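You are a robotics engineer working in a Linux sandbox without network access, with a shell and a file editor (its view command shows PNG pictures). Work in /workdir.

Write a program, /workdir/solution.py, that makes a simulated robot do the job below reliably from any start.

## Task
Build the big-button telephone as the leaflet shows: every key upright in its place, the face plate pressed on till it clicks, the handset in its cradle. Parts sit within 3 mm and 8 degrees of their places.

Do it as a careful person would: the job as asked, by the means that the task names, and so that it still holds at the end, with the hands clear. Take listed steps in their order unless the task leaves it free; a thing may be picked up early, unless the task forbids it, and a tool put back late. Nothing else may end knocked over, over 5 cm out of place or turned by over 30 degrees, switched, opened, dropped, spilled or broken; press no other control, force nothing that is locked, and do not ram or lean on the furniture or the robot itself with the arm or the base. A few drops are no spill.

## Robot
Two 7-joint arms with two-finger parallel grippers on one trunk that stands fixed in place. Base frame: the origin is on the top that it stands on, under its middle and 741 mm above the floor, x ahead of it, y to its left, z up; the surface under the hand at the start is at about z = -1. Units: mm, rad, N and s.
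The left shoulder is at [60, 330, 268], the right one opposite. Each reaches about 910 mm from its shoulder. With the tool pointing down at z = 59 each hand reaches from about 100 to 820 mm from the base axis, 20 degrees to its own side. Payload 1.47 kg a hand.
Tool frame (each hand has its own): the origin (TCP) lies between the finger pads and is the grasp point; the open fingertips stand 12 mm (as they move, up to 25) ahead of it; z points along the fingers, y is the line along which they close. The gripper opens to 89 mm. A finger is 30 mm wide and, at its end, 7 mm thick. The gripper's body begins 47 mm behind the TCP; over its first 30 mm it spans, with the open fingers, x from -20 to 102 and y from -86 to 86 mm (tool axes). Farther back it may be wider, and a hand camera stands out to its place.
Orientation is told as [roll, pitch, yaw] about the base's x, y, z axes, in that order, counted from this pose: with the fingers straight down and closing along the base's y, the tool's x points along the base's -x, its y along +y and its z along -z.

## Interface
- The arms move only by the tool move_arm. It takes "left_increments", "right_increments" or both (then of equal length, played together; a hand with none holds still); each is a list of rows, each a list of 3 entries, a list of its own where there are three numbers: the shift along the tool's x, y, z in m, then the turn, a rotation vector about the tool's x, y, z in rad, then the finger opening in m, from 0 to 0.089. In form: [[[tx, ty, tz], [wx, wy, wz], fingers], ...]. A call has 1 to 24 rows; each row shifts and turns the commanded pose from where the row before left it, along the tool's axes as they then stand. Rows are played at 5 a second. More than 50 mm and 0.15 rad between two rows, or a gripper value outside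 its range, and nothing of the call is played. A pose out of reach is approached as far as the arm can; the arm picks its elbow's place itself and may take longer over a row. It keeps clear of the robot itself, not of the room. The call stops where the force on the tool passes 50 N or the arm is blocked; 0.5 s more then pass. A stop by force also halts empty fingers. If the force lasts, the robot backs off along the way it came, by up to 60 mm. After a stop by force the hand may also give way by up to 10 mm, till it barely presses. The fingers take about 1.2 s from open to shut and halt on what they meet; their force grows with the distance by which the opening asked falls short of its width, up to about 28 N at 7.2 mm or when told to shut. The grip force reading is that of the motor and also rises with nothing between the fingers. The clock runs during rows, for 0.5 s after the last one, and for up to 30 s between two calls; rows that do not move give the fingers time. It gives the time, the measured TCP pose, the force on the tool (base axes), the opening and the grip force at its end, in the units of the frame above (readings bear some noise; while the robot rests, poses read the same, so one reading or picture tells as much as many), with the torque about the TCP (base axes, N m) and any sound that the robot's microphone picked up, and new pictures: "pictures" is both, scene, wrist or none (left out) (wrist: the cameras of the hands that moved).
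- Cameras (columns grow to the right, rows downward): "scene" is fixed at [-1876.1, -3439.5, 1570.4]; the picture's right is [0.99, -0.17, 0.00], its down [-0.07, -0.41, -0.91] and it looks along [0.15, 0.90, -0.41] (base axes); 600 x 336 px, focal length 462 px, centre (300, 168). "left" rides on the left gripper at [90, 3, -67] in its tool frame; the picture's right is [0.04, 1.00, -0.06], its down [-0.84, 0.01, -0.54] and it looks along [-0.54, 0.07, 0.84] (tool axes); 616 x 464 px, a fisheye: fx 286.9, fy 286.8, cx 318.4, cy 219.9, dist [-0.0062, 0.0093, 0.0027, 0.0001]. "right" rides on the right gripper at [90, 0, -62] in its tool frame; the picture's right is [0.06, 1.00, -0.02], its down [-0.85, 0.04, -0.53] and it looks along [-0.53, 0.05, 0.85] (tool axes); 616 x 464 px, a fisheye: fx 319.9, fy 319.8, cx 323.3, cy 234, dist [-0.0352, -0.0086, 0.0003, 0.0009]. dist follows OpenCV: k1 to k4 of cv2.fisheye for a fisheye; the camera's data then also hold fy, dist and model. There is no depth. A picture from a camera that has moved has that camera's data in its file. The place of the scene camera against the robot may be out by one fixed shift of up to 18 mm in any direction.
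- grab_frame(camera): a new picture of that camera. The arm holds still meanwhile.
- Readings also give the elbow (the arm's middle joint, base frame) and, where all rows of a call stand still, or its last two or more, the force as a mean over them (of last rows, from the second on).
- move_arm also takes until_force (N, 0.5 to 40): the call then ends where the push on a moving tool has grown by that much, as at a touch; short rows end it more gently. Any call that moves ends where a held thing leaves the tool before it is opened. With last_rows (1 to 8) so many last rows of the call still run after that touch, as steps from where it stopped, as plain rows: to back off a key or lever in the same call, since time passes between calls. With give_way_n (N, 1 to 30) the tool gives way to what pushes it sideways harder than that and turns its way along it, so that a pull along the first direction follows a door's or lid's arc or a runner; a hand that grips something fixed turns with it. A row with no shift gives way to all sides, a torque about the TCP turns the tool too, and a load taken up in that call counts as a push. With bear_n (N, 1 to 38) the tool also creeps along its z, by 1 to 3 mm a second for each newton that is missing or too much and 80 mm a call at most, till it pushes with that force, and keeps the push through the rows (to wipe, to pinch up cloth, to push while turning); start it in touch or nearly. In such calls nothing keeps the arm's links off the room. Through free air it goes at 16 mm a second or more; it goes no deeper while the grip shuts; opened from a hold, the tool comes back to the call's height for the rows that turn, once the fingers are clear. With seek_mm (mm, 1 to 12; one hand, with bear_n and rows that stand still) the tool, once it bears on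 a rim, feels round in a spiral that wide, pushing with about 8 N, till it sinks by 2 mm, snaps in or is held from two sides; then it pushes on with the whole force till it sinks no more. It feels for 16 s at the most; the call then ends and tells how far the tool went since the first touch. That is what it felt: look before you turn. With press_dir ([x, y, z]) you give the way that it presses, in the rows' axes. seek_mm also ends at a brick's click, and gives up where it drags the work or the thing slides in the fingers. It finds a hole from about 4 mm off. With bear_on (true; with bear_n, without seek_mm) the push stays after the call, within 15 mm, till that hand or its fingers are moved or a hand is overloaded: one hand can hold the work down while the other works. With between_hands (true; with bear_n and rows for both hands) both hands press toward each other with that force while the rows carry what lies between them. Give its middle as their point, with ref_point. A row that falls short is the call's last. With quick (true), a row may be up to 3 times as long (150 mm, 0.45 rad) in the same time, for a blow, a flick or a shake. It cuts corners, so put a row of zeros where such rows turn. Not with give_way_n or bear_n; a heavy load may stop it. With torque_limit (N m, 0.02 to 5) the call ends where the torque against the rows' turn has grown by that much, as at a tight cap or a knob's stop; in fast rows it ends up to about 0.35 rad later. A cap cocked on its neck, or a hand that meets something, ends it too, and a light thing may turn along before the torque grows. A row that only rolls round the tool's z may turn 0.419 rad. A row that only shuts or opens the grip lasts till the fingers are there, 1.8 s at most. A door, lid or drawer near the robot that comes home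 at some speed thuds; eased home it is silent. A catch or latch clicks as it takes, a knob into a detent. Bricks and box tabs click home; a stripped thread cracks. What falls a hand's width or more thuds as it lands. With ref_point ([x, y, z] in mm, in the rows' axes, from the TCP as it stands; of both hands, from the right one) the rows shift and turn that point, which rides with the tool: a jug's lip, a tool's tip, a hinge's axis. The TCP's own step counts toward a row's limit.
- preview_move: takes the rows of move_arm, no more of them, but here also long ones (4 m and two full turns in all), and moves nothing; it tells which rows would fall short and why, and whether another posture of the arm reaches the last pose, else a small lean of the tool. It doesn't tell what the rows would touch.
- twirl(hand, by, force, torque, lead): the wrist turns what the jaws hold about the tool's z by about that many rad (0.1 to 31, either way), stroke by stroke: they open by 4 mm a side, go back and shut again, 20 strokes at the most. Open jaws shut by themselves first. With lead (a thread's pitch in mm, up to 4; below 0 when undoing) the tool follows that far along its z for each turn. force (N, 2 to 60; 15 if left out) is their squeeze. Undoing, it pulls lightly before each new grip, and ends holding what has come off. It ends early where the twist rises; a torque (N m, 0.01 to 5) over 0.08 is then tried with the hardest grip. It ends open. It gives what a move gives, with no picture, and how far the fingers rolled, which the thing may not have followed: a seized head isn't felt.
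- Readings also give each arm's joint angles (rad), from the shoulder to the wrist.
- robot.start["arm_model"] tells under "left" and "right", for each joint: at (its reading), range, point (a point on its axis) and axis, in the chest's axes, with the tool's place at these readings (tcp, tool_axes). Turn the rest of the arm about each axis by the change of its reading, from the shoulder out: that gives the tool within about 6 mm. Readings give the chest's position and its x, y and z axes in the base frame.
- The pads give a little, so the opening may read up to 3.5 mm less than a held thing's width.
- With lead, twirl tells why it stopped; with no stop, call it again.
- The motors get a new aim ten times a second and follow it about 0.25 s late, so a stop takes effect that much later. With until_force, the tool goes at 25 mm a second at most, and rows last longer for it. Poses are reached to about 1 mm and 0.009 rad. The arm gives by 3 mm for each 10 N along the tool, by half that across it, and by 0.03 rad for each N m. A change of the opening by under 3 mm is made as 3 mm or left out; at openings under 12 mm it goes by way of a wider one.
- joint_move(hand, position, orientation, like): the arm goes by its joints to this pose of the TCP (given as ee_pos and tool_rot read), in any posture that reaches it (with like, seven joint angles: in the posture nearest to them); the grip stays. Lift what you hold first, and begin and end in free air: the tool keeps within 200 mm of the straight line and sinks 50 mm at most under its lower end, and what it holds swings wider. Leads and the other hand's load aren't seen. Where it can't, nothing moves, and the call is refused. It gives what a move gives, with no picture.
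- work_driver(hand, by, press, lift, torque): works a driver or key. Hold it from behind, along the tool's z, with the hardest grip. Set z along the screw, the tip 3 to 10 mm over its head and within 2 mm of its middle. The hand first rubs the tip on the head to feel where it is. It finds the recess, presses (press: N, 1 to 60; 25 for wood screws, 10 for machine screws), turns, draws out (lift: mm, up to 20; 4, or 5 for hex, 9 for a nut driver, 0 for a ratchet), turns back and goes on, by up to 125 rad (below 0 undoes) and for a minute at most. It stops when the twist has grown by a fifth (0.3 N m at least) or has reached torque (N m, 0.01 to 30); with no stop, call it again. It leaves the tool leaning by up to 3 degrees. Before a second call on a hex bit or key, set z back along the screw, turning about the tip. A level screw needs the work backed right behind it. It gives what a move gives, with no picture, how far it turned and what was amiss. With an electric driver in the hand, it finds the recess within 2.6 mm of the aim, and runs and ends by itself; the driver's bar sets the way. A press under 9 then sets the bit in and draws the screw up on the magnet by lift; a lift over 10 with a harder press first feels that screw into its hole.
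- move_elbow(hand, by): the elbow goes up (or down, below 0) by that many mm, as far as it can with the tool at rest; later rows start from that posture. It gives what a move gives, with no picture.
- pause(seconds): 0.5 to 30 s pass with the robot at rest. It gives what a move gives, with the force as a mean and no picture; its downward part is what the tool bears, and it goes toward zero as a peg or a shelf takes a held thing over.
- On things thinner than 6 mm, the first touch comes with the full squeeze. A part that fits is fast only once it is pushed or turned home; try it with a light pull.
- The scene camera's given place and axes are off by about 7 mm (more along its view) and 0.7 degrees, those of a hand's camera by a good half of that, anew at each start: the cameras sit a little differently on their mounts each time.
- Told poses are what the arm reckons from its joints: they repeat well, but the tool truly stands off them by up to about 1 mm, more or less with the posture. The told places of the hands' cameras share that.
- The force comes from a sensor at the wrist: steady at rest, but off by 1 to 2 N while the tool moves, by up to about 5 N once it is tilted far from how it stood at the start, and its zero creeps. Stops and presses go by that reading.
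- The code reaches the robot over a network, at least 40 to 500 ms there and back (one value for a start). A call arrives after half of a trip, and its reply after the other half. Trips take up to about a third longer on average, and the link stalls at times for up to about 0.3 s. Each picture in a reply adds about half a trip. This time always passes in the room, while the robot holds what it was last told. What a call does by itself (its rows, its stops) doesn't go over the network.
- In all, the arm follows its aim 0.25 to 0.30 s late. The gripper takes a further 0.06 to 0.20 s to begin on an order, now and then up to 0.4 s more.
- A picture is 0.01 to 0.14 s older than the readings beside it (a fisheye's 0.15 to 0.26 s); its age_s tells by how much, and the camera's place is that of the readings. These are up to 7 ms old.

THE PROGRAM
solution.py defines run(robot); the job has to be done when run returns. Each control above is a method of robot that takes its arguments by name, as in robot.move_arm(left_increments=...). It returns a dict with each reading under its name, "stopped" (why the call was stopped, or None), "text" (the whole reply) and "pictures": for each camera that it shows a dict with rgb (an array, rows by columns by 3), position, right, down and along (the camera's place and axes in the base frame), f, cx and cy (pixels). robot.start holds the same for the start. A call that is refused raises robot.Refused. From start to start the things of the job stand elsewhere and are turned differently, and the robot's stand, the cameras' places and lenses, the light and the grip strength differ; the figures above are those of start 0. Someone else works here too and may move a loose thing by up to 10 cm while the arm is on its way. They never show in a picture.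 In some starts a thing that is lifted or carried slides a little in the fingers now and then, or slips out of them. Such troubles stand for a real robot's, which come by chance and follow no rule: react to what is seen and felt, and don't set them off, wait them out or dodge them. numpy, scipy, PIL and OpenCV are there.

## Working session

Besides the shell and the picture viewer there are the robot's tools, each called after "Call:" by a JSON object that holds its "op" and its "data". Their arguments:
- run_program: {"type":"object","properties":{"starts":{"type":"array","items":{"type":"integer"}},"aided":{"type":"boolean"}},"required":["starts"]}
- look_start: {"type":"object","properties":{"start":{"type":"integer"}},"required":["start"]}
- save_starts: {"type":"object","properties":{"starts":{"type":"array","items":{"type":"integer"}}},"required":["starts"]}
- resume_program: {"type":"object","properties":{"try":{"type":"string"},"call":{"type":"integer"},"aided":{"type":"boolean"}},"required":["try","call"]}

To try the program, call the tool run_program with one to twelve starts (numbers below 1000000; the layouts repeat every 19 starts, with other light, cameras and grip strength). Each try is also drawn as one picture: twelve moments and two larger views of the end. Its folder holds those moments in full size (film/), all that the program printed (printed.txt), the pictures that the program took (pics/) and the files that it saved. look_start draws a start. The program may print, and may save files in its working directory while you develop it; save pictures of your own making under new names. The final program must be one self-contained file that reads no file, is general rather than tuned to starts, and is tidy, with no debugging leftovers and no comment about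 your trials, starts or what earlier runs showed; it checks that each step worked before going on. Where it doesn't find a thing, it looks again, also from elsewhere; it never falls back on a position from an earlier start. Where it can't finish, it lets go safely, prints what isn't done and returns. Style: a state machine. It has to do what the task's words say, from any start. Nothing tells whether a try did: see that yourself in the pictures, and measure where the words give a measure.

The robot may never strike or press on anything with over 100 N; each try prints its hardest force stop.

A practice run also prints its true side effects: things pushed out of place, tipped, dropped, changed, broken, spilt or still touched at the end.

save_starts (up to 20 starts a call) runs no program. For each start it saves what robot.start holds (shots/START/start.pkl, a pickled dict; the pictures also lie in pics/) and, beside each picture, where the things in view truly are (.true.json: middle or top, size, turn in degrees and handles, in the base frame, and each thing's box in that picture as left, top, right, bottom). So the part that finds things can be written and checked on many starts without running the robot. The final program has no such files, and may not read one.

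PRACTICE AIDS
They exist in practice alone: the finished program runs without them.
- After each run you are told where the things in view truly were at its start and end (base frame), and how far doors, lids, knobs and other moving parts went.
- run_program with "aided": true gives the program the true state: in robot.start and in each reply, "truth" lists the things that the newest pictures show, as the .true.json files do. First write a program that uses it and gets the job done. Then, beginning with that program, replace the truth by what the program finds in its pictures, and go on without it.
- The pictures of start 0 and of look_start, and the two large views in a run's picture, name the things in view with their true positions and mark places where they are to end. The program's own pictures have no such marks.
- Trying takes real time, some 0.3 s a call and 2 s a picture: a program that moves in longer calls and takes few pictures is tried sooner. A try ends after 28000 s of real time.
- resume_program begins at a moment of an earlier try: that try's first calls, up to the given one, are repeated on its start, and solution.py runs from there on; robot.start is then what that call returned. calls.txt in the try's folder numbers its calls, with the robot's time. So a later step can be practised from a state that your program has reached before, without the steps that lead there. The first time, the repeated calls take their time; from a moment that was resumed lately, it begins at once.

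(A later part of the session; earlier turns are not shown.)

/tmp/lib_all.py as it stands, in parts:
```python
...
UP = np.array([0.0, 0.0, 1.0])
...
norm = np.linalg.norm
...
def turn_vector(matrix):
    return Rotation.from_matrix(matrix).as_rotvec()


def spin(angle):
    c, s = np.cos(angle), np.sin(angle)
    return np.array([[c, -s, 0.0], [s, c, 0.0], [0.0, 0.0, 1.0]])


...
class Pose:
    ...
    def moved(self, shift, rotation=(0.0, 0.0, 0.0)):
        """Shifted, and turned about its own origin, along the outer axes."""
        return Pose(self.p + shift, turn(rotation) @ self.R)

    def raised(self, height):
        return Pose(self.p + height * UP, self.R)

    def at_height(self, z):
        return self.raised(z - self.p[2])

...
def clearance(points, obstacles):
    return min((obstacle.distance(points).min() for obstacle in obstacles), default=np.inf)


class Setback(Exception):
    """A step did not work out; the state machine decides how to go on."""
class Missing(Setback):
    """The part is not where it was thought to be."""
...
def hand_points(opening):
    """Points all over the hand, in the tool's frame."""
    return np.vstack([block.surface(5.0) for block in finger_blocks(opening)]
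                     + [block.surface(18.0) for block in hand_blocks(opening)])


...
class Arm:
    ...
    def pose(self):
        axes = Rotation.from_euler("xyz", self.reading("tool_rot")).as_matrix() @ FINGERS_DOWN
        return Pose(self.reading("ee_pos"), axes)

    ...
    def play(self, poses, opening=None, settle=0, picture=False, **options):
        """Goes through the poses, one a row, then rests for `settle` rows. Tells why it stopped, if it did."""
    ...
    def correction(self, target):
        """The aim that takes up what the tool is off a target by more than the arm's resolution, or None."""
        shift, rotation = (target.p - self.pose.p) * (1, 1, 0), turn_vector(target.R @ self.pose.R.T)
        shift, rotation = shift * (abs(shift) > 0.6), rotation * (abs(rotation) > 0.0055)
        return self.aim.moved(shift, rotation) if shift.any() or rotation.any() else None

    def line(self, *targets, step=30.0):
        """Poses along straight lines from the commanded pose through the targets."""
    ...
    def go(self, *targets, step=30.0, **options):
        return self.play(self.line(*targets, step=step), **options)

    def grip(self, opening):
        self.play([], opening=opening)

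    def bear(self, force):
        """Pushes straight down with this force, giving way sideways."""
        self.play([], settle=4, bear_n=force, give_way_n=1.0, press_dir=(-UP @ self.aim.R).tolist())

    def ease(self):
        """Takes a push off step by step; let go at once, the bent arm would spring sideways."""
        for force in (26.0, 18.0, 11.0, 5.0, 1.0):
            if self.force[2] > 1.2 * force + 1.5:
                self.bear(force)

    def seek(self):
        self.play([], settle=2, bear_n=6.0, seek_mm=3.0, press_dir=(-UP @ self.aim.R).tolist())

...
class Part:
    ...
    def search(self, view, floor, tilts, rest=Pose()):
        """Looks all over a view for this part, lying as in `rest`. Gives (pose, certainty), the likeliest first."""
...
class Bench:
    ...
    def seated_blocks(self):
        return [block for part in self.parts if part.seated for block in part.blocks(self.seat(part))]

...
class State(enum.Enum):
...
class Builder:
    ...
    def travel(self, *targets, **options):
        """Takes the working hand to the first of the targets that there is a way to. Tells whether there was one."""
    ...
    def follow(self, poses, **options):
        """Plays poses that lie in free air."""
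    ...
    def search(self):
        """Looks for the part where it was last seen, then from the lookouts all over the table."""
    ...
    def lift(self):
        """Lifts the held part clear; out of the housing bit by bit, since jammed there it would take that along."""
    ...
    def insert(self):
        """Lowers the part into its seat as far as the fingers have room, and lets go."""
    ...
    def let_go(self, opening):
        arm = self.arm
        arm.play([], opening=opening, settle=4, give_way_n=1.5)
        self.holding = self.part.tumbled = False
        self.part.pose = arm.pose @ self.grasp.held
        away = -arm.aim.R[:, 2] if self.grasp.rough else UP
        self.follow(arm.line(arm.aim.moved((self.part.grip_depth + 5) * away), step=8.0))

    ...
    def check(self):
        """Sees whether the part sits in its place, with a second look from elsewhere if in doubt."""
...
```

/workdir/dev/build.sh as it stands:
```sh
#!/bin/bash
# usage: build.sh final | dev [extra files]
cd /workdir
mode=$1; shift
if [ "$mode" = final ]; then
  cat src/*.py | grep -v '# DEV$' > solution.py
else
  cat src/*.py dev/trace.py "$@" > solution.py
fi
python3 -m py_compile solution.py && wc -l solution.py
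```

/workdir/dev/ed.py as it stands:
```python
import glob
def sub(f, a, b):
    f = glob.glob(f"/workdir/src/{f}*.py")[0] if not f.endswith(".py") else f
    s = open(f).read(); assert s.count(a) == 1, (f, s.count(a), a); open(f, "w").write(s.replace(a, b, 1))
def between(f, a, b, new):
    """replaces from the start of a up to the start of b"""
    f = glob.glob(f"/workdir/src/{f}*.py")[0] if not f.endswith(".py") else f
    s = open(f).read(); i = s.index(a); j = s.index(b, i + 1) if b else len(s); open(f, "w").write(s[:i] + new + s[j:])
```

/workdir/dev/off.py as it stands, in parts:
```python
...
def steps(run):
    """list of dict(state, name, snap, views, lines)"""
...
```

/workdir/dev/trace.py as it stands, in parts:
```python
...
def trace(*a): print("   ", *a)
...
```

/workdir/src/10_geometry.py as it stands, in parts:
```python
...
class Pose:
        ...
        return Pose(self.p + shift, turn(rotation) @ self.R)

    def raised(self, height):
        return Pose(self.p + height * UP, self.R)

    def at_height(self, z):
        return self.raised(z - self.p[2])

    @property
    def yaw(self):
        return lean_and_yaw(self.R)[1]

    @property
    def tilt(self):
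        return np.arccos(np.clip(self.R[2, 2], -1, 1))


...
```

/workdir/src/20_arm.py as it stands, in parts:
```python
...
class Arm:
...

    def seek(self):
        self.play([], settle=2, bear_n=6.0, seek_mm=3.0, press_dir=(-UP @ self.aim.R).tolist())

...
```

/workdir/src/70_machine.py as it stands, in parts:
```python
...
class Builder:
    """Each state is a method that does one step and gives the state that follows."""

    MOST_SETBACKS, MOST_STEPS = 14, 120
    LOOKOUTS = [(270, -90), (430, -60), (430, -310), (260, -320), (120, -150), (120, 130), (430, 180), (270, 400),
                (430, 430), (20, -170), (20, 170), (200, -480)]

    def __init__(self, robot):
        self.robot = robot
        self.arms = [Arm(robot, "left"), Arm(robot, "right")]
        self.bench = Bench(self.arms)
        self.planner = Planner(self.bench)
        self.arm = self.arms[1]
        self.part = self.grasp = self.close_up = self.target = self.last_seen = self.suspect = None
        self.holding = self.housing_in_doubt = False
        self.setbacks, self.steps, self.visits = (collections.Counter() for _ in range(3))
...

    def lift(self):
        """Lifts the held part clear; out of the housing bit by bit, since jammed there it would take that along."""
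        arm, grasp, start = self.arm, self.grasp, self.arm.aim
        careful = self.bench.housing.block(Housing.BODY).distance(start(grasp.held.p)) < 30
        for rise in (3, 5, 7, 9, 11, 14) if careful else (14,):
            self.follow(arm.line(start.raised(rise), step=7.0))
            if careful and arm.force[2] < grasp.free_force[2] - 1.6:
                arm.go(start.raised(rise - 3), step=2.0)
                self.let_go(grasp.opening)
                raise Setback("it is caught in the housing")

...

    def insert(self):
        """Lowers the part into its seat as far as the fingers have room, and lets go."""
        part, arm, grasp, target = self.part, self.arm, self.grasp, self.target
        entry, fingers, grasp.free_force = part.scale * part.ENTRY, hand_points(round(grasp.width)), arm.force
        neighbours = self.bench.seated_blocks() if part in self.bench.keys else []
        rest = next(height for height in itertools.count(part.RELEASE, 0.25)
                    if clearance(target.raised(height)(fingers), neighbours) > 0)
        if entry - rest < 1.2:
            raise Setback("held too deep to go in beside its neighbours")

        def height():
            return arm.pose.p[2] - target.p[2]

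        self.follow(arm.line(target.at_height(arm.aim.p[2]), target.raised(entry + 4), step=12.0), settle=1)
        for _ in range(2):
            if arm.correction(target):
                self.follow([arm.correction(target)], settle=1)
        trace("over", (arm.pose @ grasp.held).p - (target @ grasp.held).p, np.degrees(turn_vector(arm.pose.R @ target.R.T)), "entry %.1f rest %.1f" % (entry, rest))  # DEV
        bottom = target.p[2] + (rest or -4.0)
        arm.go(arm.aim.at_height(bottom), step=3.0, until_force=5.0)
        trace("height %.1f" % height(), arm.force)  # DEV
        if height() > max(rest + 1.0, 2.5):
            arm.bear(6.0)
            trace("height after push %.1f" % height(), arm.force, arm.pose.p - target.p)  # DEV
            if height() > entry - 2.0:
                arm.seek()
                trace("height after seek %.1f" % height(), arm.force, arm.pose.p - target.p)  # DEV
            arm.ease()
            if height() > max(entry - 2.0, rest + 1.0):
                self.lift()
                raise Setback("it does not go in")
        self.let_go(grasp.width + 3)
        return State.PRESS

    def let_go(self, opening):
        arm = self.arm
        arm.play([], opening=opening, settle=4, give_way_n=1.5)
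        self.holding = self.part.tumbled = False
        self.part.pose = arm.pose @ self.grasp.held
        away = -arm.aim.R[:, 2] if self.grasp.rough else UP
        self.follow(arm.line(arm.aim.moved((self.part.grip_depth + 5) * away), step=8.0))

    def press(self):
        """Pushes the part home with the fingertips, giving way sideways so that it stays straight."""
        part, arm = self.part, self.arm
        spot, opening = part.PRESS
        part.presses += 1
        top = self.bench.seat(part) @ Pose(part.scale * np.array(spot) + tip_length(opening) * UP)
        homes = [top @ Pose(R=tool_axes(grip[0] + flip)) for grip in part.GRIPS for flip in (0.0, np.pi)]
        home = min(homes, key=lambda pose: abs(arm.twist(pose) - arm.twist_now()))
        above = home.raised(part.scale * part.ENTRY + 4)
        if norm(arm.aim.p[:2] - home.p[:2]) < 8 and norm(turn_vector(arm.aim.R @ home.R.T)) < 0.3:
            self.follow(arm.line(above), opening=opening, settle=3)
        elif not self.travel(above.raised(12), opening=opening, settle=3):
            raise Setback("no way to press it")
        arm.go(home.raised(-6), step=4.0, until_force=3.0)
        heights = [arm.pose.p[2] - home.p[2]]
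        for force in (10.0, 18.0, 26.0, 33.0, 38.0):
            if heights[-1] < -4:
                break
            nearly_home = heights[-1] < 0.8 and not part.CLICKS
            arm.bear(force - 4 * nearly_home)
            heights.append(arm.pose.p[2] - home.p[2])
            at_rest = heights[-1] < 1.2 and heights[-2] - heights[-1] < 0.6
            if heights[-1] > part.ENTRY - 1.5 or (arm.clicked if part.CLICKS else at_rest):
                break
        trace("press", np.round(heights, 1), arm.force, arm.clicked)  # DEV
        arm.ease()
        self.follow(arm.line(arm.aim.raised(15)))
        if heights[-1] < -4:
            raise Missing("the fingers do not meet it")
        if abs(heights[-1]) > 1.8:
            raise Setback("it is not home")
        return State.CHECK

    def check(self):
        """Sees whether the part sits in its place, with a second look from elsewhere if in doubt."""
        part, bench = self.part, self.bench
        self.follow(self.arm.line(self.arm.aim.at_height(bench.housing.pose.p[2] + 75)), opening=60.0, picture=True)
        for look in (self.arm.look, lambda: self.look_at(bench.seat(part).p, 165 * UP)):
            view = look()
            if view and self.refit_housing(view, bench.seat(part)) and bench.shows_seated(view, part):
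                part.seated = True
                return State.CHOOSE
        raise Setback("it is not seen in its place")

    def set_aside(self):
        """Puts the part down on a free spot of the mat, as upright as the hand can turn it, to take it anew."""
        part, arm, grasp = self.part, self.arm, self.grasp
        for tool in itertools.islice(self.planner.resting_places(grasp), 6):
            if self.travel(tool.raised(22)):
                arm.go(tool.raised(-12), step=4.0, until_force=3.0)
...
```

```bash
cd /workdir && cat > dev/pushes.py <<'E'
import sys; sys.path.insert(0, "/workdir/dev")
from off import *
vec = lambda s: np.array(s.split(), float)
rows = []; direct = []
for d in sorted(sum((glob.glob("/workdir/runs/" + g) for g in sys.argv[1].split(",")), [])):
    run = os.path.basename(d)
    if not os.path.exists(d + "/states.txt"): continue
    S = steps(run)
    for s, nxt in zip(S, S[1:]):
        L = "\n".join(s["lines"])
        if s["state"] != "insert" or " over " not in L: continue
        o = re.search(r"over \[(.*?)\] \[(.*?)\] entry (\S+) rest (\S+)", L); e = float(o[3])
        h = float(re.search(r"height (\S+) \[", L)[1]); p = re.search(r"after push (\S+) \[(.*?)\] \[(.*?)\]", L)
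        if not p: direct.append((s["name"][:3], h - float(o[4]))); continue
        pr = re.search(r"press \[(.*?)\]", "\n".join(nxt["lines"]))
        rows.append((float(p[1]) - e, "%s %s h-e %.1f -> %.1f rest-e %.1f F %s d %s %s p0 %s" % (run[9:], s["name"][-5:], h - e, float(p[1]) - e, float(o[4]) - e, vec(p[2]), (vec(p[3]) - vec(o[1]))[:2].round(1), "SEEK" * ("after seek" in L), pr and vec(pr[1])[0])))
for r in sorted(rows): print(r[1])
for k in sorted({d[0] for d in direct}): v = np.array([d[1] for d in direct if d[0] == k]); print(k, len(v), v.min(), v.max(), v.mean().round(1))
E
python3 dev/pushes.py '028*,036*,037*' | sed -E 's/ +/ /g; s/\[ /[/g; s/key //'
```

```text
130 plate h-e -10.4 -> -10.4 rest-e -13.1 F [0.6 -0.1 3.2] d [-0.4 -0.3] p0 1.8
241 plate h-e 0.9 -> -9.0 rest-e -13.4 F [-0.2 -0.1 -0.8] d [0.2 -0.7] p0 1.5
5055 1 h-e -2.7 -> -5.5 rest-e -4.0 F [-0.8 0.6 5.1] d [-0.4 -0.5] p0 3.6
131 7 h-e -3.2 -> -5.4 rest-e -4.5 F [-1.2 -0.7 4.5] d [0.7 -0.1] p0 4.8
239 * h-e -2.4 -> -5.2 rest-e -3.5 F [-1.6 -0.2 5.9] d [-0.4 -0.6] p0 3.6
126 2 h-e -2.9 -> -5.1 rest-e -4.0 F [0.8 -0.5 4.8] d [0.6 0.6] p0 3.4
131 9 h-e -2.2 -> -5.0 rest-e -3.8 F [-0.3 -0.1 3.5] d [-0.3 0.4] p0 4.3
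239 3 h-e -2.4 -> -5.0 rest-e -4.2 F [-1.3 0.3 5.5] d [-0.2 -0.8] p0 4.1
5013 * h-e -3.3 -> -4.9 rest-e -4.4 F [1.5 -0.1 4.6] d [-0.4 -0.5] p0 4.7
132 7 h-e -2.7 -> -4.9 rest-e -4.1 F [-0.7 1.2 5. ] d [0. 0.2] p0 4.5
5013 1 h-e -3.2 -> -4.8 rest-e -4.4 F [-1.4 -2.5 8. ] d [0.1 1.1] p0 5.5
131 * h-e -3.0 -> -4.8 rest-e -4.5 F [-2.8 0.2 6.9] d [0.6 0.2] p0 4.4
243 8 h-e -3.1 -> -4.7 rest-e -4.3 F [1.2 1.3 5.3] d [0.2 -0.4] p0 4.8
5013 0 h-e -2.6 -> -4.7 rest-e -4.4 F [0.6 -0.3 3.5] d [0.8 0.1] p0 5.2
239 4 h-e -2.8 -> -4.7 rest-e -4.2 F [0.1 0.4 5.2] d [0.2 -0.2] p0 3.5
5027 5 h-e -2.8 -> -4.7 rest-e -4.2 F [-0.8 0.1 5.6] d [-0.2 0.6] p0 5.2
119 3 h-e -3.2 -> -4.6 rest-e -4.6 F [-0.2 1. 3.3] d [0.2 1. ] p0 4.0
242 * h-e -2.5 -> -4.6 rest-e -3.8 F [0.6 1. 4.4] d [0.3 -0. ] p0 4.8
5069 0 h-e -3.0 -> -4.5 rest-e -4.3 F [0.1 1. 7.2] d [-0.2 0.2] p0 5.0
131 5 h-e -2.7 -> -4.5 rest-e -4.2 F [0.6 -1. 5.4] d [0.6 0.4] p0 5.1
241 9 h-e -1.7 -> -4.5 rest-e -4.3 F [-0.3 -0.5 3.6] d [-0.4 0.6] p0 4.2
5001 3 h-e -2.7 -> -4.5 rest-e -3.9 F [-0.6 1.3 5.7] d [0.2 -0.3] p0 4.7
5013 4 h-e -2.4 -> -4.5 rest-e -4.4 F [-0.3 0.1 5.3] d [-0.3 -0.4] p0 5.3
130 8 h-e -2.2 -> -4.4 rest-e -3.4 F [-0.9 -0.4 6.6] d [0.1 0.8] p0 4.9
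236 1 h-e -2.7 -> -4.4 rest-e -4.0 F [-0.3 -0.7 3.9] d [0.3 -0.7] p0 5.6
237 8 h-e -1.0 -> -4.4 rest-e -3.7 F [-0.3 0.4 4.9] d [0.3 0.7] p0 4.2
238 0 h-e -2.7 -> -4.4 rest-e -4.0 F [-1.7 1.5 5.8] d [0.3 -0.8] p0 4.9
243 3 h-e -1.7 -> -4.4 rest-e -4.3 F [-1.7 2. 5.7] d [0.2 0.5] p0 5.1
5083 7 h-e -3.1 -> -4.4 rest-e -4.3 F [-0.4 -0.4 5.2] d [0.1 1.6] p0 3.8
120 7 h-e -2.5 -> -4.4 rest-e -3.8 F [-1.3 -2.2 5.7] d [0.4 -0.1] p0 5.1
132 6 h-e -2.5 -> -4.4 rest-e -3.8 F [1.2 -0.6 3.5] d [-0.9 0.5] p0 4.6
5027 # h-e -2.3 -> -4.4 rest-e -3.7 F [0.8 -3. 2.7] d [-0.4 0. ] p0 5.0
5027 2 h-e -1.6 -> -4.4 rest-e -4.2 F [0.3 0.5 4.8] d [-0. 0.2] p0 4.4
5098 4 h-e -2.4 -> -4.4 rest-e -4.1 F [-1. 1.1 7.5] d [0. -0.9] p0 5.2
238 1 h-e -3.1 -> -4.3 rest-e -4.3 F [-0.6 -1. 5.3] d [0.4 0.5] p0 4.4
243 1 h-e -2.8 -> -4.3 rest-e -4.3 F [1.5 1.9 3.1] d [-0.1 -0.2] p0 5.0
243 2 h-e -2.9 -> -4.3 rest-e -4.3 F [0.4 0.5 4.7] d [0.4 -0.5] p0 5.1
119 4 h-e -2.3 -> -4.3 rest-e -4.6 F [-0.3 1.4 5.7] d [0.5 0.1] p0 5.1
132 9 h-e -2.6 -> -4.3 rest-e -3.8 F [-0.2 1.5 5.1] d [0.8 -0.7] p0 5.0
241 1 h-e -3.2 -> -4.3 rest-e -4.6 F [0.1 1.2 6.4] d [0.2 -1.1] p0 3.9
126 4 h-e -2.7 -> -4.2 rest-e -4.0 F [-0.8 1.3 5.9] d [0.6 -0. ] p0 4.9
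130 * h-e -3.3 -> -4.2 rest-e -4.4 F [0.5 -0.2 4.4] d [-0.4 -0.5] p0 4.6
131 8 h-e -1.7 -> -4.2 rest-e -2.8 F [-1.2 -1.2 5. ] d [0.9 0.4] p0 4.6
5027 4 h-e -1.9 -> -4.2 rest-e -4.2 F [0.9 -0.8 4.5] d [0.4 0.1] p0 4.7
238 4 h-e -3.0 -> -4.1 rest-e -4.3 F [-0.3 -1.6 5.7] d [-0. -0.5] p0 5.1
5001 1 h-e -2.5 -> -4.1 rest-e -3.9 F [-1.2 -0.1 5.5] d [-0.1 0.7] p0 5.2
119 # h-e -2.5 -> -4.1 rest-e -4.1 F [-1. -0.8 4.9] d [0.2 -0.2] p0 5.4
120 * h-e -2.2 -> -4.1 rest-e -3.6 F [-0.3 -0.6 5.8] d [0.5 0.8] p0 5.0
237 4 h-e -2.6 -> -4.1 rest-e -4.0 F [0.1 0. 4.4] d [0.4 -0.3] p0 5.3
241 7 h-e -2.6 -> -4.1 rest-e -4.1 F [-1.9 1.2 6.7] d [0.1 -0.9] p0 5.3
5098 6 h-e -1.9 -> -4.1 rest-e -3.1 F [-0.3 -0.4 5.9] d [0.5 0.4] p0 4.0
243 0 h-e -1.6 -> -4.0 rest-e -4.3 F [1.4 0.9 4.2] d [0.8 0.4] p0 4.9
5069 4 h-e -2.5 -> -4.0 rest-e -4.3 F [-0.5 -0.9 4.8] d [0.6 -0.2] p0 4.8
119 0 h-e -1.8 -> -4.0 rest-e -2.9 F [0.8 -0.3 3.5] d [0.6 -0.1] p0 5.4
120 6 h-e -2.9 -> -4.0 rest-e -4.1 F [-0.1 2.3 2.9] d [0.5 0.5] p0 4.2
120 9 h-e -2.1 -> -4.0 rest-e -3.6 F [-0.1 0.1 4.2] d [0.2 0. ] p0 5.6
130 # h-e -1.8 -> -4.0 rest-e -3.7 F [0.1 0.8 5.4] d [0. -0.4] p0 5.5
130 2 h-e -2.6 -> -4.0 rest-e -4.1 F [-1.3 -0.6 7.2] d [0.5 0.6] p0 5.3
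132 8 h-e -2.5 -> -4.0 rest-e -3.6 F [-1.5 1.1 6.4] d [0.5 0.1] p0 4.8
237 1 h-e -1.8 -> -4.0 rest-e -4.0 F [-0.1 -0.7 4.9] d [-0.2 0. ] p0 5.4
237 2 h-e -2.9 -> -4.0 rest-e -4.0 F [-1.3 1.2 5.9] d [0.7 0.1] p0 5.1
241 2 h-e -2.6 -> -4.0 rest-e -4.6 F [0.3 1.2 5.4] d [0.4 -0.2] p0 5.6
241 4 h-e -2.0 -> -4.0 rest-e -4.1 F [-1. 1. 6.1] d [0.2 -0.7] p0 5.2
241 5 h-e -2.1 -> -4.0 rest-e -4.6 F [1.5 -0.8 4.7] d [0.5 0.2] p0 5.4
242 6 h-e -1.7 -> -4.0 rest-e -3.5 F [-1.1 -0.2 4.8] d [1. 0.9] p0 4.4
238 6 h-e -2.1 -> -3.9 rest-e -3.3 F [-1.1 -0.3 4.8] d [0.3 0.3] p0 4.7
5001 2 h-e -2.2 -> -3.9 rest-e -3.9 F [-0.3 0.8 5.2] d [0.2 -0.9] p0 5.2
132 1 h-e -1.7 -> -3.9 rest-e -4.1 F [-0.7 -0.7 3.6] d [-0.4 -0.2] p0 5.0
132 4 h-e -2.6 -> -3.9 rest-e -4.1 F [-0.3 -0.7 5.5] d [0. 0.1] p0 4.8
241 8 h-e -2.6 -> -3.9 rest-e -4.1 F [0. -0.2 5.5] d [0.3 0.7] p0 5.0
5027 6 h-e -1.7 -> -3.9 rest-e -3.5 F [0.1 -1.5 6.1] d [0.1 0.6] p0 5.1
238 8 h-e -1.8 -> -3.8 rest-e -3.0 F [-1.2 1. 5.5] d [0.4 -0.2] p0 4.9
5069 2 h-e -2.9 -> -3.8 rest-e -4.3 F [0.2 -1. 4.2] d [0.3 -0.2] p0 5.3
119 7 h-e -2.1 -> -3.8 rest-e -3.1 F [-0.2 -0.5 3.9] d [0.9 0. ] p0 5.3
120 5 h-e -2.2 -> -3.8 rest-e -3.4 F [0.2 0.3 4. ] d [0.7 -0.1] p0 4.7
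126 8 h-e -2.2 -> -3.8 rest-e -3.3 F [-1.3 1.1 6.6] d [-0.1 0.2] p0 4.6
131 1 h-e -2.0 -> -3.8 rest-e -4.5 F [1. -0.3 3.9] d [0.8 0.2] p0 5.2
132 2 h-e -2.2 -> -3.8 rest-e -4.1 F [0. -1.9 5.8] d [0.2 0.7] p0 4.4
237 7 h-e -2.1 -> -3.8 rest-e -3.7 F [-1.1 1.2 6.3] d [0.2 -0.1] p0 4.8
5055 6 h-e -1.9 -> -3.8 rest-e -4.0 F [-1.6 -1.4 5.7] d [-0.3 0.2] p0 5.0
5098 5 h-e -2.2 -> -3.8 rest-e -4.1 F [-0.4 0.6 3.3] d [-0.6 0. ] p0 4.7
239 5 h-e -2.7 -> -3.8 rest-e -4.2 F [-0.5 0.4 4.7] d [0.2 0.1] p0 4.9
243 * h-e -1.8 -> -3.7 rest-e -3.6 F [-1.1 -2. 5.1] d [-0.1 0.6] p0 5.4
131 0 h-e -2.0 -> -3.7 rest-e -3.8 F [1.3 0.5 3.5] d [0.4 -0.2] p0 5.3
131 3 h-e -2.3 -> -3.7 rest-e -4.5 F [0. -0.1 3.1] d [-0.2 0.6] p0 5.6
236 2 h-e -2.0 -> -3.7 rest-e -3.5 F [-0.3 -0.4 4.6] d [0.6 -0.8] p0 5.4
242 5 h-e -2.1 -> -3.7 rest-e -3.5 F [-1.3 -0.9 6. ] d [0.7 0.4] p0 4.9
5013 2 h-e -1.7 -> -3.7 rest-e -2.9 F [0.5 -0.6 4.9] d [-0.1 0.6] p0 5.4
120 4 h-e -1.1 -> -3.7 rest-e -3.4 F [-1.5 -0.3 4.8] d [0. -0.8] p0 5.1
241 3 h-e -0.9 -> -3.7 rest-e -3.9 F [-0.1 -1.9 6.2] d [1. 0.4] p0 5.3
5027 3 h-e -2.3 -> -3.7 rest-e -4.2 F [0.6 -1.5 4.8] d [-0.4 0.1] p0 5.2
5027 7 h-e -2.1 -> -3.7 rest-e -4.2 F [0.3 1.2 3.2] d [-0.1 -0. ] p0 5.7
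5027 9 h-e -1.0 -> -3.7 rest-e -3.5 F [1.3 0.2 4.1] d [0.6 0.6] p0 5.3
5098 1 h-e -2.0 -> -3.7 rest-e -4.1 F [0.2 -1.8 5.8] d [0.4 0.6] p0 5.3
130 4 h-e -2.0 -> -3.6 rest-e -3.7 F [-0.3 0.4 5.6] d [-0.1 -1.3] p0 4.8
238 7 h-e -1.9 -> -3.6 rest-e -3.6 F [-1.5 -1.2 5.3] d [-0.4 -0.2] p0 5.0
126 9 h-e -2.4 -> -3.6 rest-e -3.7 F [-0.2 -0.4 4.7] d [0.4 -0.1] p0 5.7
237 0 h-e -1.8 -> -3.6 rest-e -4.0 F [1.2 0.5 4.4] d [1. 0.] p0 6.0
239 0 h-e -1.7 -> -3.6 rest-e -4.2 F [0.5 0. 1.7] d [-0.6 0.8] p0 5.4
241 0 h-e -1.9 -> -3.6 rest-e -3.1 F [-1.4 -0.2 4.3] d [-0.1 0.3] p0 5.3
242 8 h-e -2.3 -> -3.6 rest-e -3.8 F [-2.1 -1.3 6.4] d [0.4 0.2] p0 5.3
5055 5 h-e -1.8 -> -3.6 rest-e -3.0 F [-2.3 -1.4 7.3] d [0.3 0.4] p0 4.7
5069 * h-e -1.7 -> -3.5 rest-e -3.0 F [-1. -1.6 5. ] d [0.5 0.8] p0 5.7
5083 4 h-e -2.8 -> -3.5 rest-e -4.3 F [-0.5 -1.5 6. ] d [0.7 0.2] p0 4.8
131 # h-e -2.1 -> -3.5 rest-e -3.2 F [1. -0.8 4.1] d [0.6 0.4] p0 6.2
236 9 h-e -2.5 -> -3.5 rest-e -3.7 F [0. 1. 3.6] d [0.7 0.3] p0 6.5
5001 0 h-e -2.5 -> -3.5 rest-e -3.6 F [-1.5 1.2 5. ] d [0.4 -0.1] p0 5.3
5098 2 h-e -1.8 -> -3.5 rest-e -3.4 F [-1.2 1.5 5.3] d [0. 0.4] p0 4.6
5027 * h-e -1.9 -> -3.5 rest-e -2.9 F [-0.7 -0.7 4.9] d [0.6 -0.6] p0 5.3
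5042 1 h-e -2.0 -> -3.5 rest-e -4.2 F [-1.3 -0.4 4.7] d [0.8 -0.4] p0 5.5
130 1 h-e -1.8 -> -3.4 rest-e -4.4 F [1.2 -0.5 5. ] d [0.4 0. ] p0 5.8
237 5 h-e -0.9 -> -3.4 rest-e -2.5 F [2.4 -1.5 2.8] d [-0.2 0.2] p0 5.1
237 9 h-e -1.7 -> -3.4 rest-e -3.0 F [-0.2 1.9 6.5] d [1.1 0.6] p0 5.1
238 3 h-e -1.0 -> -3.4 rest-e -4.3 F [-0.9 -2.2 6. ] d [0.1 -0.2] p0 4.9
243 9 h-e -1.5 -> -3.4 rest-e -3.0 F [-0.8 -3. 6.6] d [-0.1 0.8] p0 5.0
5069 7 h-e -2.4 -> -3.4 rest-e -4.3 F [-0.8 0. 7.2] d [0.9 -0.7] p0 5.4
5083 6 h-e -1.7 -> -3.4 rest-e -3.0 F [-0.3 -1. 5.1] d [0.8 0.8] p0 5.0
5098 eaker h-e -0.9 -> -3.4 rest-e -3.7 F [3.1 1.3 0.6] d [-0.3 -1.1] p0 0.0
119 * h-e -1.0 -> -3.4 rest-e -4.6 F [-0.1 -1.3 2.3] d [-0.6 0.6] p0 5.0
120 # h-e -1.9 -> -3.4 rest-e -3.6 F [0.8 1.8 5.1] d [0.1 0.2] p0 5.1
243 4 h-e -2.7 -> -3.3 rest-e -4.3 F [0.7 0.2 5.5] d [0.9 -0.3] p0 5.5
131 2 h-e -1.1 -> -3.3 rest-e -2.2 F [1.1 -0.1 2.6] d [-0. -0.4] p0 6.1
236 5 h-e -1.8 -> -3.3 rest-e -4.0 F [0. -0.5 3.9] d [0.6 -0.2] p0 6.4
237 6 h-e -1.9 -> -3.3 rest-e -3.7 F [1. -0.1 4.7] d [1.2 -1.4] p0 4.8
5098 * h-e -1.7 -> -3.3 rest-e -4.1 F [0.2 -1. 4.9] d [0.7 0.7] p0 5.4
5098 7 h-e -1.7 -> -3.3 rest-e -4.1 F [-0.5 0.1 5.7] d [0.5 0.2] p0 5.2
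5098 9 h-e -1.6 -> -3.3 rest-e -3.6 F [-0.5 -1.5 7.5] d [-0.4 0.6] p0 5.4
5069 9 h-e -2.1 -> -3.2 rest-e -3.6 F [-0.5 -1.4 5.1] d [-0.4 0.3] p0 6.5
126 * h-e -2.6 -> -3.2 rest-e -4.0 F [-0.5 -0.9 6.4] d [0. -0.3] p0 5.1
130 0 h-e -1.7 -> -3.2 rest-e -3.1 F [-1.1 0.6 5.6] d [0.4 -0.6] p0 5.7
242 7 h-e -1.6 -> -3.2 rest-e -3.2 F [-1.8 -1. 5.7] d [0.3 0.1] p0 5.7
5013 8 h-e -1.3 -> -3.2 rest-e -2.7 F [-1.6 -0.2 4.8] d [0.6 1.2] p0 5.1
243 eaker h-e -0.5 -> -3.2 rest-e -3.8 F [0.9 -0.5 2.8] d [-0.4 0. ] p0 -0.0
119 8 h-e -2.1 -> -3.2 rest-e -4.6 F [0.4 -0.4 3.2] d [-0.2 0.7] p0 7.0
5001 7 h-e -1.6 -> -3.1 rest-e -3.9 F [-0.7 0.2 4.5] d [0.8 -0.1] p0 5.6
132 3 h-e -1.7 -> -3.1 rest-e -3.6 F [-0.9 -2.2 7.6] d [1.2 0.8] p0 4.9
5013 eaker h-e -0.3 -> -3.1 rest-e -3.8 F [1.2 -2.5 0.5] d [-0.4 1.1] p0 -0.0
119 1 h-e -2.3 -> -3.0 rest-e -4.6 F [-0.6 -0.9 4.9] d [0.1 0.3] p0 6.1
126 # h-e -2.8 -> -3.0 rest-e -4.0 F [0. 0. 5.9] d [0.1 -0.3] p0 6.9
126 3 h-e -2.6 -> -3.0 rest-e -4.0 F [-0.3 -1.6 5.6] d [-0.2 0.1] p0 4.8
131 6 h-e -1.2 -> -3.0 rest-e -2.8 F [-0.3 -0.7 4.1] d [0.1 -0.4] p0 6.3
239 2 h-e -2.4 -> -3.0 rest-e -4.2 F [0.7 0. 3.4] d [-0.1 0.2] p0 6.5
236 3 h-e -2.2 -> -2.9 rest-e -4.0 F [-0.6 0.3 5.1] d [0.5 -0.5] p0 6.3
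236 4 h-e -1.7 -> -2.9 rest-e -4.0 F [-0.4 -0.4 4.9] d [0.1 -0.6] p0 6.3
242 3 h-e -1.2 -> -2.9 rest-e -2.8 F [-0.2 0.1 5.1] d [-0.1 0.3] p0 5.7
5013 6 h-e -1.2 -> -2.9 rest-e -4.1 F [0.6 -0.6 3. ] d [0. 0.8] p0 6.7
5083 3 h-e -1.0 -> -2.8 rest-e -4.3 F [-0.5 -1.1 5. ] d [0. 0.3] p0 5.8
120 2 h-e -1.5 -> -2.8 rest-e -3.4 F [-1. 0.3 3.9] d [0.3 -0.3] p0 5.9
120 3 h-e -1.3 -> -2.8 rest-e -3.6 F [0.6 0.3 3.6] d [0.3 -0.1] p0 5.3
243 7 h-e -0.4 -> -2.7 rest-e -4.0 F [1.8 1. 3. ] d [-0.6 -1.1] p0 5.3
5069 eaker h-e -0.6 -> -2.7 rest-e -3.8 F [0.4 -2.1 2.3] d [-1.3 -0. ] p0 -0.2
5098 # h-e -1.1 -> -2.7 rest-e -3.6 F [1.2 -2.2 2. ] d [-0.2 0.9] p0 4.7
5001 6 h-e -0.9 -> -2.6 rest-e -2.9 F [-0.4 -0.2 3.5] d [-0.3 0.6] p0 5.7
5083 2 h-e -0.9 -> -2.6 rest-e -3.3 F [-0.1 -0.9 5.5] d [0.7 0.5] p0 5.2
5083 9 h-e -1.8 -> -2.6 rest-e -3.6 F [0.2 -0.3 5.4] d [0.4 0.8] p0 6.0
120 8 h-e -2.2 -> -2.6 rest-e -3.8 F [0.6 0.3 3.4] d [-0.4 -0.5] p0 7.1
126 1 h-e -1.1 -> -2.6 rest-e -4.0 F [-0.3 -0.8 5. ] d [0.5 0.4] p0 5.6
5098 3 h-e -1.7 -> -2.6 rest-e -3.1 F [0. 0.3 3.3] d [0.3 0.1] p0 6.7
126 0 h-e -2.2 -> -2.5 rest-e -3.5 F [-0.5 -0.3 6. ] d [0.3 0.2] p0 6.9
242 4 h-e 0.0 -> -2.5 rest-e -4.5 F [-1.9 -1.2 5.4] d [-0.2 -0. ] p0 6.3
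236 8 h-e -0.7 -> -2.4 rest-e -3.5 F [1. 0.1 3.4] d [0.2 0.3] p0 5.7
238 5 h-e -1.7 -> -2.4 rest-e -3.8 F [-0.4 -0.6 4.7] d [0.4 0.3] p0 6.2
243 # h-e -1.0 -> -2.4 rest-e -2.8 F [0.9 -0.5 3.2] d [-0.3 1. ] p0 5.4
5001 4 h-e -1.5 -> -2.4 rest-e -2.6 F [-0.3 0.9 3.3] d [0.1 -0.3] p0 6.6
5027 1 h-e -1.0 -> -2.4 rest-e -4.2 F [1.1 1. 2.1] d [-0.6 -0.5] p0 6.6
120 1 h-e -1.0 -> -2.3 rest-e -4.1 F [0.4 0.5 3. ] d [0.5 -1.2] p0 6.3
242 # h-e -2.2 -> -2.3 rest-e -4.0 F [-1.4 1.1 4.8] d [-0. -0.] p0 6.5
239 1 h-e -1.3 -> -2.3 rest-e -4.2 F [1.5 1.3 2.6] d [-0.3 -0.2] p0 5.9
5069 # h-e -1.1 -> -2.2 rest-e -2.8 F [0.1 -1.8 2.6] d [-0.6 1. ] p0 6.4
120 board h-e -1.5 -> -2.2 rest-e -11.2 F [-0.5 -1. 5. ] d [1.5 0.6] p0 None
241 * h-e -0.6 -> -2.2 rest-e -4.6 F [-0.9 0.9 3.5] d [-0.6 -0.4] p0 6.8
236 # h-e -2.0 -> -2.1 rest-e -4.0 F [-0.6 0.7 5.5] d [0.3 0.1] p0 6.6
5055 2 h-e -0.5 -> -2.1 rest-e -4.0 F [0.1 -0.2 2.8] d [-0.5 0.4] p0 5.3
119 6 h-e -1.4 -> -2.0 rest-e -3.3 F [0.4 -0.5 3.2] d [-0.2 1. ] p0 7.5
130 9 h-e -0.7 -> -1.9 rest-e -3.7 F [0.7 0. 3.6] d [0. 0.8] SEEK p0 3.4
236 7 h-e -0.5 -> -1.9 rest-e -3.7 F [0. 1.3 3.2] d [-0.6 -0.7] SEEK p0 0.5
5001 8 h-e -0.7 -> -1.9 rest-e -3.6 F [0.3 0.6 4.3] d [0.7 0.8] SEEK p0 4.7
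5069 3 h-e -0.6 -> -1.9 rest-e -4.3 F [0.1 0.4 2.2] d [-0.7 1.3] SEEK p0 0.5
5069 6 h-e -0.4 -> -1.9 rest-e -2.8 F [0.9 -0.3 2.1] d [-0.2 0.9] SEEK p0 4.4
5083 8 h-e -1.5 -> -1.9 rest-e -2.8 F [0.4 -0.9 5.7] d [0.4 0.3] SEEK p0 4.3
5001 # h-e -1.3 -> -1.8 rest-e -2.9 F [-0.7 -0.4 5.1] d [0.4 -0.2] SEEK p0 5.2
5069 5 h-e -0.6 -> -1.8 rest-e -3.0 F [0.5 1.1 3.9] d [-0.5 0.5] SEEK p0 5.3
126 5 h-e -0.8 -> -1.8 rest-e -2.7 F [-0.3 -0.5 4.9] d [0.6 0.3] SEEK p0 4.8
5069 1 h-e -1.1 -> -1.6 rest-e -4.3 F [-0.4 -0.7 3.2] d [-0.4 -0. ] SEEK p0 1.8
5083 5 h-e -0.5 -> -1.6 rest-e -3.0 F [-0.2 -0.9 4.6] d [-0.2 -0.3] SEEK p0 2.4
5013 3 h-e -0.5 -> -1.6 rest-e -3.1 F [-1.1 0.2 4.4] d [-0.7 0.6] SEEK p0 4.1
131 4 h-e -1.4 -> -1.5 rest-e -4.5 F [0.1 -1.3 5.4] d [0.1 -0.1] SEEK p0 1.9
126 6 h-e -1.3 -> -1.4 rest-e -3.3 F [0.7 0.9 4.9] d [0.4 -0. ] SEEK p0 4.2
238 # h-e -0.8 -> -1.4 rest-e -2.6 F [-0.4 -0.4 2.5] d [-0.2 1.2] SEEK p0 3.5
243 6 h-e -0.2 -> -1.4 rest-e -4.0 F [0.1 2.1 5. ] d [0.2 0.7] SEEK p0 3.0
5042 3 h-e -0.8 -> -1.4 rest-e -2.7 F [0. -1.3 2.6] d [-0.1 1.1] SEEK p0 4.0
243 5 h-e 0.1 -> -1.3 rest-e -3.8 F [0.6 1.3 3.2] d [-0.2 1. ] SEEK p0 3.7
5083 * h-e -0.2 -> -1.3 rest-e -4.3 F [-0.6 1. 2.4] d [-0.2 -0.7] SEEK p0 0.3
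130 3 h-e -0.5 -> -1.2 rest-e -2.7 F [1. 0.2 2.6] d [-0.5 -0.1] SEEK p0 4.1
119 2 h-e -0.3 -> -1.0 rest-e -3.3 F [-0.9 0.1 4.2] d [-1.2 0.1] SEEK p0 4.0
238 9 h-e -0.7 -> -1.0 rest-e -3.6 F [0.2 1.2 4.4] d [-0.1 0.3] SEEK p0 4.2
239 7 h-e -0.9 -> -0.9 rest-e -4.2 F [-1.6 -0.5 5. ] d [0.1 -0.5] SEEK p0 0.2
5027 0 h-e -0.5 -> -0.8 rest-e -3.7 F [1.9 1.2 6.1] d [0.8 -0.1] SEEK p0 4.6
5042 2 h-e 0.2 -> -0.7 rest-e -3.5 F [0.9 0.2 3.9] d [0.3 0.7] SEEK p0 4.3
5001 5 h-e 0.2 -> -0.6 rest-e -3.6 F [0.4 -1.3 1.9] d [-1. 0.5] SEEK p0 8.1
5013 # h-e 0.5 -> -0.6 rest-e -3.4 F [1.1 0.2 3.3] d [-0.4 1.3] SEEK p0 3.7
237 # h-e -0.4 -> -0.5 rest-e -3.3 F [0.6 1.5 6. ] d [0.4 0.3] SEEK p0 4.4
241 6 h-e -0.4 -> -0.5 rest-e -4.6 F [0.8 0.3 3.8] d [0.3 0.1] SEEK p0 2.5
242 1 h-e 0.1 -> -0.2 rest-e -4.5 F [-1.4 -0.4 5.2] d [-0.3 0.4] SEEK p0 1.3
5083 1 h-e 0.6 -> 0.6 rest-e -4.3 F [-1.4 -0.4 5.5] d [0.2 0.8] SEEK p0 1.4
cir 20 -0.5 1.3 0.4
dis 21 -1.3 1.4 0.0
fac 18 0.7 2.5 1.6
han 20 -2.7 0.3 -1.0
45 -0.20000000000000018 1.0 0.6
spe 17 -1.7 2.5 0.4
```

```bash
cd /workdir && cat > dev/presses.py <<'E'
import sys; sys.path.insert(0, "/workdir/dev")
from off import *
vec = lambda s: np.array(s.split(), float)
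P = collections.defaultdict(list); pulls = []
for d in sorted(glob.glob("/workdir/runs/0[2345]*")):
    run = os.path.basename(d)
    if not os.path.exists(d + "/states.txt") or int(run[:3]) not in eval(sys.argv[1]): continue
    for s in steps(run):
        m = re.search(r"press \[(.*?)\]", "\n".join(s["lines"]))
        if m: P[s["name"][:3]].append(vec(m[1]))
        mv = [l for l in s["lines"] if " mv " in l]
        if s["state"] == "insert" and mv:
            f = [vec(re.search(r"F \[(.*?)\]", l)[1])[2] for l in (mv[0], mv[-1])]
            if f[1] - f[0] < -.6: pulls.append((run[9:], s["name"], f))
for k, v in P.items():
    print(k, len(v), "touch max %.1f" % max(h[0] for h in v), "| highest after each force", [float(max([h[i] for h in v if len(h) > i], default=-9)) for i in range(1, 6)], "| lengths", dict(collections.Counter(len(h) - 1 for h in v)))
print("keys > 2 at 18 N:", [h for h in P["key"] if len(h) > 2 and h[2] > 1.2]); print(pulls)
E
python3 dev/presses.py '(28,36,37)'; cat dev/resume.py; grep -n "seek\|t=" runs/037_start5001/calls.txt | head -3; awk '$0~/ 45[0-9]\.| 46[0-9]\.| 44[0-9]\./' runs/037_start5001/calls.txt
```

```text
spe 21 touch max 0.3 | highest after each force [0.3, -9.0, -9.0, -9.0, -9.0] | lengths {1: 21}
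dis 21 touch max 0.5 | highest after each force [0.5, -9.0, -9.0, -9.0, -9.0] | lengths {1: 21}
key 244 touch max 8.1 | highest after each force [7.9, 5.7, 5.5, 5.5, 5.4] | lengths {3: 168, 2: 67, 4: 3, 1: 4, 5: 2}
fac 20 touch max 2.3 | highest after each force [2.1, 1.8, 1.1, 0.7, -9.0] | lengths {4: 3, 3: 15, 2: 2}
cir 15 touch max 0.0 | highest after each force [-0.4, -9.0, -9.0, -9.0, -9.0] | lengths {1: 15}
han 14 touch max 0.6 | highest after each force [0.5, -9.0, -9.0, -9.0, -9.0] | lengths {1: 14}
keys > 2 at 18 N: [array([ 6.9,  5.1,  1.4, -0.2, -0.3]), array([8.1, 7.9, 5.7, 5.5, 5.5, 5.4]), array([6.1, 5.9, 5.7, 0.8, 0.3]), array([4. , 3.5, 2.5, 2.4, 2.2, 2. ])]
[('5013', 'key *', [np.float64(0.2), np.float64(-0.7)]), ('5027', 'key 9', [np.float64(-0.2), np.float64(-0.8)]), ('5042', 'key 3', [np.float64(0.1), np.float64(-3.5)]), ('5069', 'key 1', [np.float64(0.0), np.float64(-0.7)]), ('5069', 'key #', [np.float64(0.5), np.float64(-0.3)])]
#!/usr/bin/env python3
"""resume.py RUN 'state part' [occurrence] [extra.py] : builds a dev solution that resumes there; prints the call number"""
import sys, re, subprocess
run, what = sys.argv[1:3]; occ = int(sys.argv[3]) if len(sys.argv) > 3 else 0; extra = sys.argv[4:]
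d = f"/workdir/runs/{run}/"
lines = [l for l in open(d + "log.txt") if l.startswith("## ") and not l.startswith("## survey")]
snaps = open(d + "states.txt").read().splitlines()
i = [k for k, l in enumerate(lines) if l.startswith("## " + what + " t")][occ]
t, snap = eval(snaps[i].replace("np.float64", ""))
calls = [l for l in open(d + "calls.txt")]
open("/tmp/resume_main.py", "w").write(f"\nSNAP = {snap!r}\ndef MAIN(robot):\n    fake_start(robot)\n    b = Builder(robot); b.run(restore(b, SNAP))\n")
subprocess.run(["/workdir/dev/build.sh", "dev", "/tmp/resume_main.py"] + extra)
print(lines[i].strip()); print("".join(l[:90].rstrip() + "\n" for l in calls if any(abs(float(x) - t) < .16 for x in re.findall(r"\d+\.\d+", l[:40])[:1])))
251 440.4 s move_arm
252 441.7 s move_arm
253 443.0 s move_arm
254 444.6 s move_arm
255 455.6 s move_arm
256 457.2 s move_arm
257 458.2 s move_arm
258 459.8 s move_arm
259 461.1 s move_arm
260 462.7 s move_arm
261 464.3 s move_arm
262 465.9 s move_arm
263 467.5 s move_arm
264 469.1 s move_arm
```

```bash
cd /workdir && export OMP_NUM_THREADS=1 OPENBLAS_NUM_THREADS=1 && cp -r src /tmp/src_037 && PYTHONPATH=dev python3 - <<'E'
from ed import *
between("20","    def seek(self):","    @property\n    def elbow_swing",'''    def rock(self, force):
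        """Pushes straight down with this force while going round a small circle."""
        circle = [self.aim.moved(1.5 * spin(k * np.pi / 4)[0]) for k in range(9)]
        self.play(circle + [self.aim], bear_n=force, press_dir=(-UP @ self.aim.R).tolist())

''')
between("70","    def insert(self):","    def let_go(self",'''    def insert(self):
        """Lowers the part into its seat as far as the fingers have room, trying beside the spot if it meets a rim."""
        part, arm, grasp = self.part, self.arm, self.grasp
        entry, fingers, grasp.free_force = part.scale * part.ENTRY, hand_points(round(grasp.width)), arm.force
        neighbours = self.bench.seated_blocks() if part in self.bench.keys else []
        rest = next(height for height in itertools.count(part.RELEASE, 0.25)
                    if clearance(self.target.raised(height)(fingers), neighbours) > 0)
        if entry - rest < 1.2:
            raise Setback("held too deep to go in beside its neighbours")
        for x, y in self.NUDGES:
            target = self.target.moved(self.bench.housing.pose.R @ (x, y, 0.0))
            if self.lower(target, entry, rest) < max(entry - 2.0, rest + 1.0):
                self.let_go(grasp.width + 3)
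                return State.PRESS
            self.lift(5)
        self.lift()
        raise Setback("it does not go in")

    def lower(self, target, entry, rest):
        """Lowers the tool from over `entry` to `rest` above a target, as chamfers guide it. Gives the height reached."""
        arm = self.arm
        self.follow(arm.line(target.at_height(arm.aim.p[2]), target.raised(entry + 4), step=12.0), settle=1)
        for _ in range(2):
            if arm.correction(target):
                self.follow([arm.correction(target)], settle=1)
        trace("over", (arm.pose @ self.grasp.held).p - (self.target @ self.grasp.held).p, np.degrees(turn_vector(arm.pose.R @ target.R.T)), "entry %.1f rest %.1f" % (entry, rest))  # DEV
        arm.go(arm.aim.at_height(target.p[2] + (rest or -4.0)), step=3.0, until_force=5.0)
        before, height = np.inf, arm.pose.p[2] - target.p[2]
        trace("height %.1f" % height, arm.force)  # DEV
        while max(rest + 1.0, 2.5) < height < before - 0.25:
            arm.bear(6.0)
            before, height = height, arm.pose.p[2] - target.p[2]
            trace("height after push %.1f" % height, arm.force, arm.pose.p - self.target.p)  # DEV
        arm.ease()
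        return height

''')
sub("70",'''    def lift(self):
        """Lifts the held part clear; out of the housing bit by bit, since jammed there it would take that along."""''',
'''    def lift(self, height=13):
        """Lifts the held part; out of the housing bit by bit, since jammed there it would take that along."""''')
sub("70","for rise in (3, 5, 7, 9, 11, 14) if careful else (14,):","for rise in range(3 if careful else height, height + 1, 2):")
sub("70",'''                (430, 430), (20, -170), (20, 170), (200, -480)]
''','''                (430, 430), (20, -170), (20, 170), (200, -480)]
    NUDGES = sorted(itertools.product((0.0, 1.4, -1.4), repeat=2), key=norm)
''')
between("70","        if norm(arm.aim.p[:2] - home.p[:2]) < 8 and","    def check(self):",'''        if norm(arm.aim.p[:2] - home.p[:2]) < 8 and norm(turn_vector(arm.aim.R @ home.R.T)) < 0.3:
            self.follow(arm.line(above))
        elif not self.travel(above.raised(12), opening=opening):
            raise Setback("no way to press it")
        arm.grip(opening)
        if arm.width > opening + 5:
            arm.grip(arm.width + 4)
            raise Setback("something is between the fingers")
        arm.go(home.raised(-6), step=4.0, until_force=3.0)
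        height = self.push_home(home.p[2])
        arm.ease()
        self.follow(arm.line(arm.aim.raised(15)))
        if height < -4:
            raise Missing("the fingers do not meet it")
        if abs(height) > 1.8:
            raise Setback("it is not home")
        return State.CHECK

    def push_home(self, level):
        """Pushes harder step by step till the part rests or clicks. Gives the tool's height over `level`.

        A part that jams with some way to go is rocked instead of forced, as it would shoot home with a blow.
        """
        part, arm = self.part, self.arm
        height = arm.pose.p[2] - level
        heights = [height]  # DEV
        for force in (10.0, 18.0, 26.0, 33.0, 38.0):
            if height < -4 or (force > 10 and height > part.ENTRY - 1.5) or (force > 26 and height > 2.8):
                break
            if force > 18 and height > 2.8:
                arm.rock(14.0)
                trace("rocked", arm.pose.p[2] - level)  # DEV
            nearly_home = height < 0.8 and not part.CLICKS
            arm.bear(force - 4 * nearly_home)
            before, height = height, arm.pose.p[2] - level
            heights.append(height)  # DEV
            if arm.clicked if part.CLICKS else height < 1.2 and before - height < 0.6:
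                break
        trace("press", np.round(heights, 1), arm.force, arm.clicked)  # DEV
        return height

''')
E
cat > /tmp/stop1.py <<'E'
N_CHOOSE = [0]
def HOOK(b, state):
    N_CHOOSE[0] += state is State.CHOOSE
    return State.DONE if N_CHOOSE[0] >= 1 else state
E
grep -n "HOOK" dev/trace.py; python3 dev/resume.py 037_start5001 "press key 5" 0 /tmp/stop1.py
```

```text
56:    try: return HOOK(b, state)
62:def HOOK(b, state): return state
2213 solution.py
## press key 5 t458.2 cpu 49 real 750
257 458.2 s move_arm
```

```bash
cd /workdir && export OMP_NUM_THREADS=1 OPENBLAS_NUM_THREADS=1 && PYTHONPATH=dev python3 - <<'E'
from ed import *
sub("70","elif not self.travel(above.raised(12), opening=opening):","elif not self.travel(above.raised(12), opening=opening, settle=3):")
E
python3 dev/resume.py 037_start5001 "press key 5" 0 /tmp/stop1.py; cat > dev/mv.sh <<'E'
#!/bin/bash
# compact moves of the latest run
cd /workdir; r=${2:-$(ls runs | tail -1)}; echo $r
sed -E 's/ +/ /g; s/ e \[[^]]*\]//; s/ q \[[^]]*\]//; s/ cpu .*//; s/np.float64//; s/\[ /[/g; s/stopped in row ([0-9]+) \([a-z]* hand\):/STOP/; s/give_way_n/gw/; s/ mv / /' runs/$r/log.txt | cut -c1-150 | head -${1:-40}
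E
chmod +x dev/mv.sh
```

```text
2213 solution.py
## press key 5 t458.2 cpu 49 real 750
257 458.2 s move_arm
```

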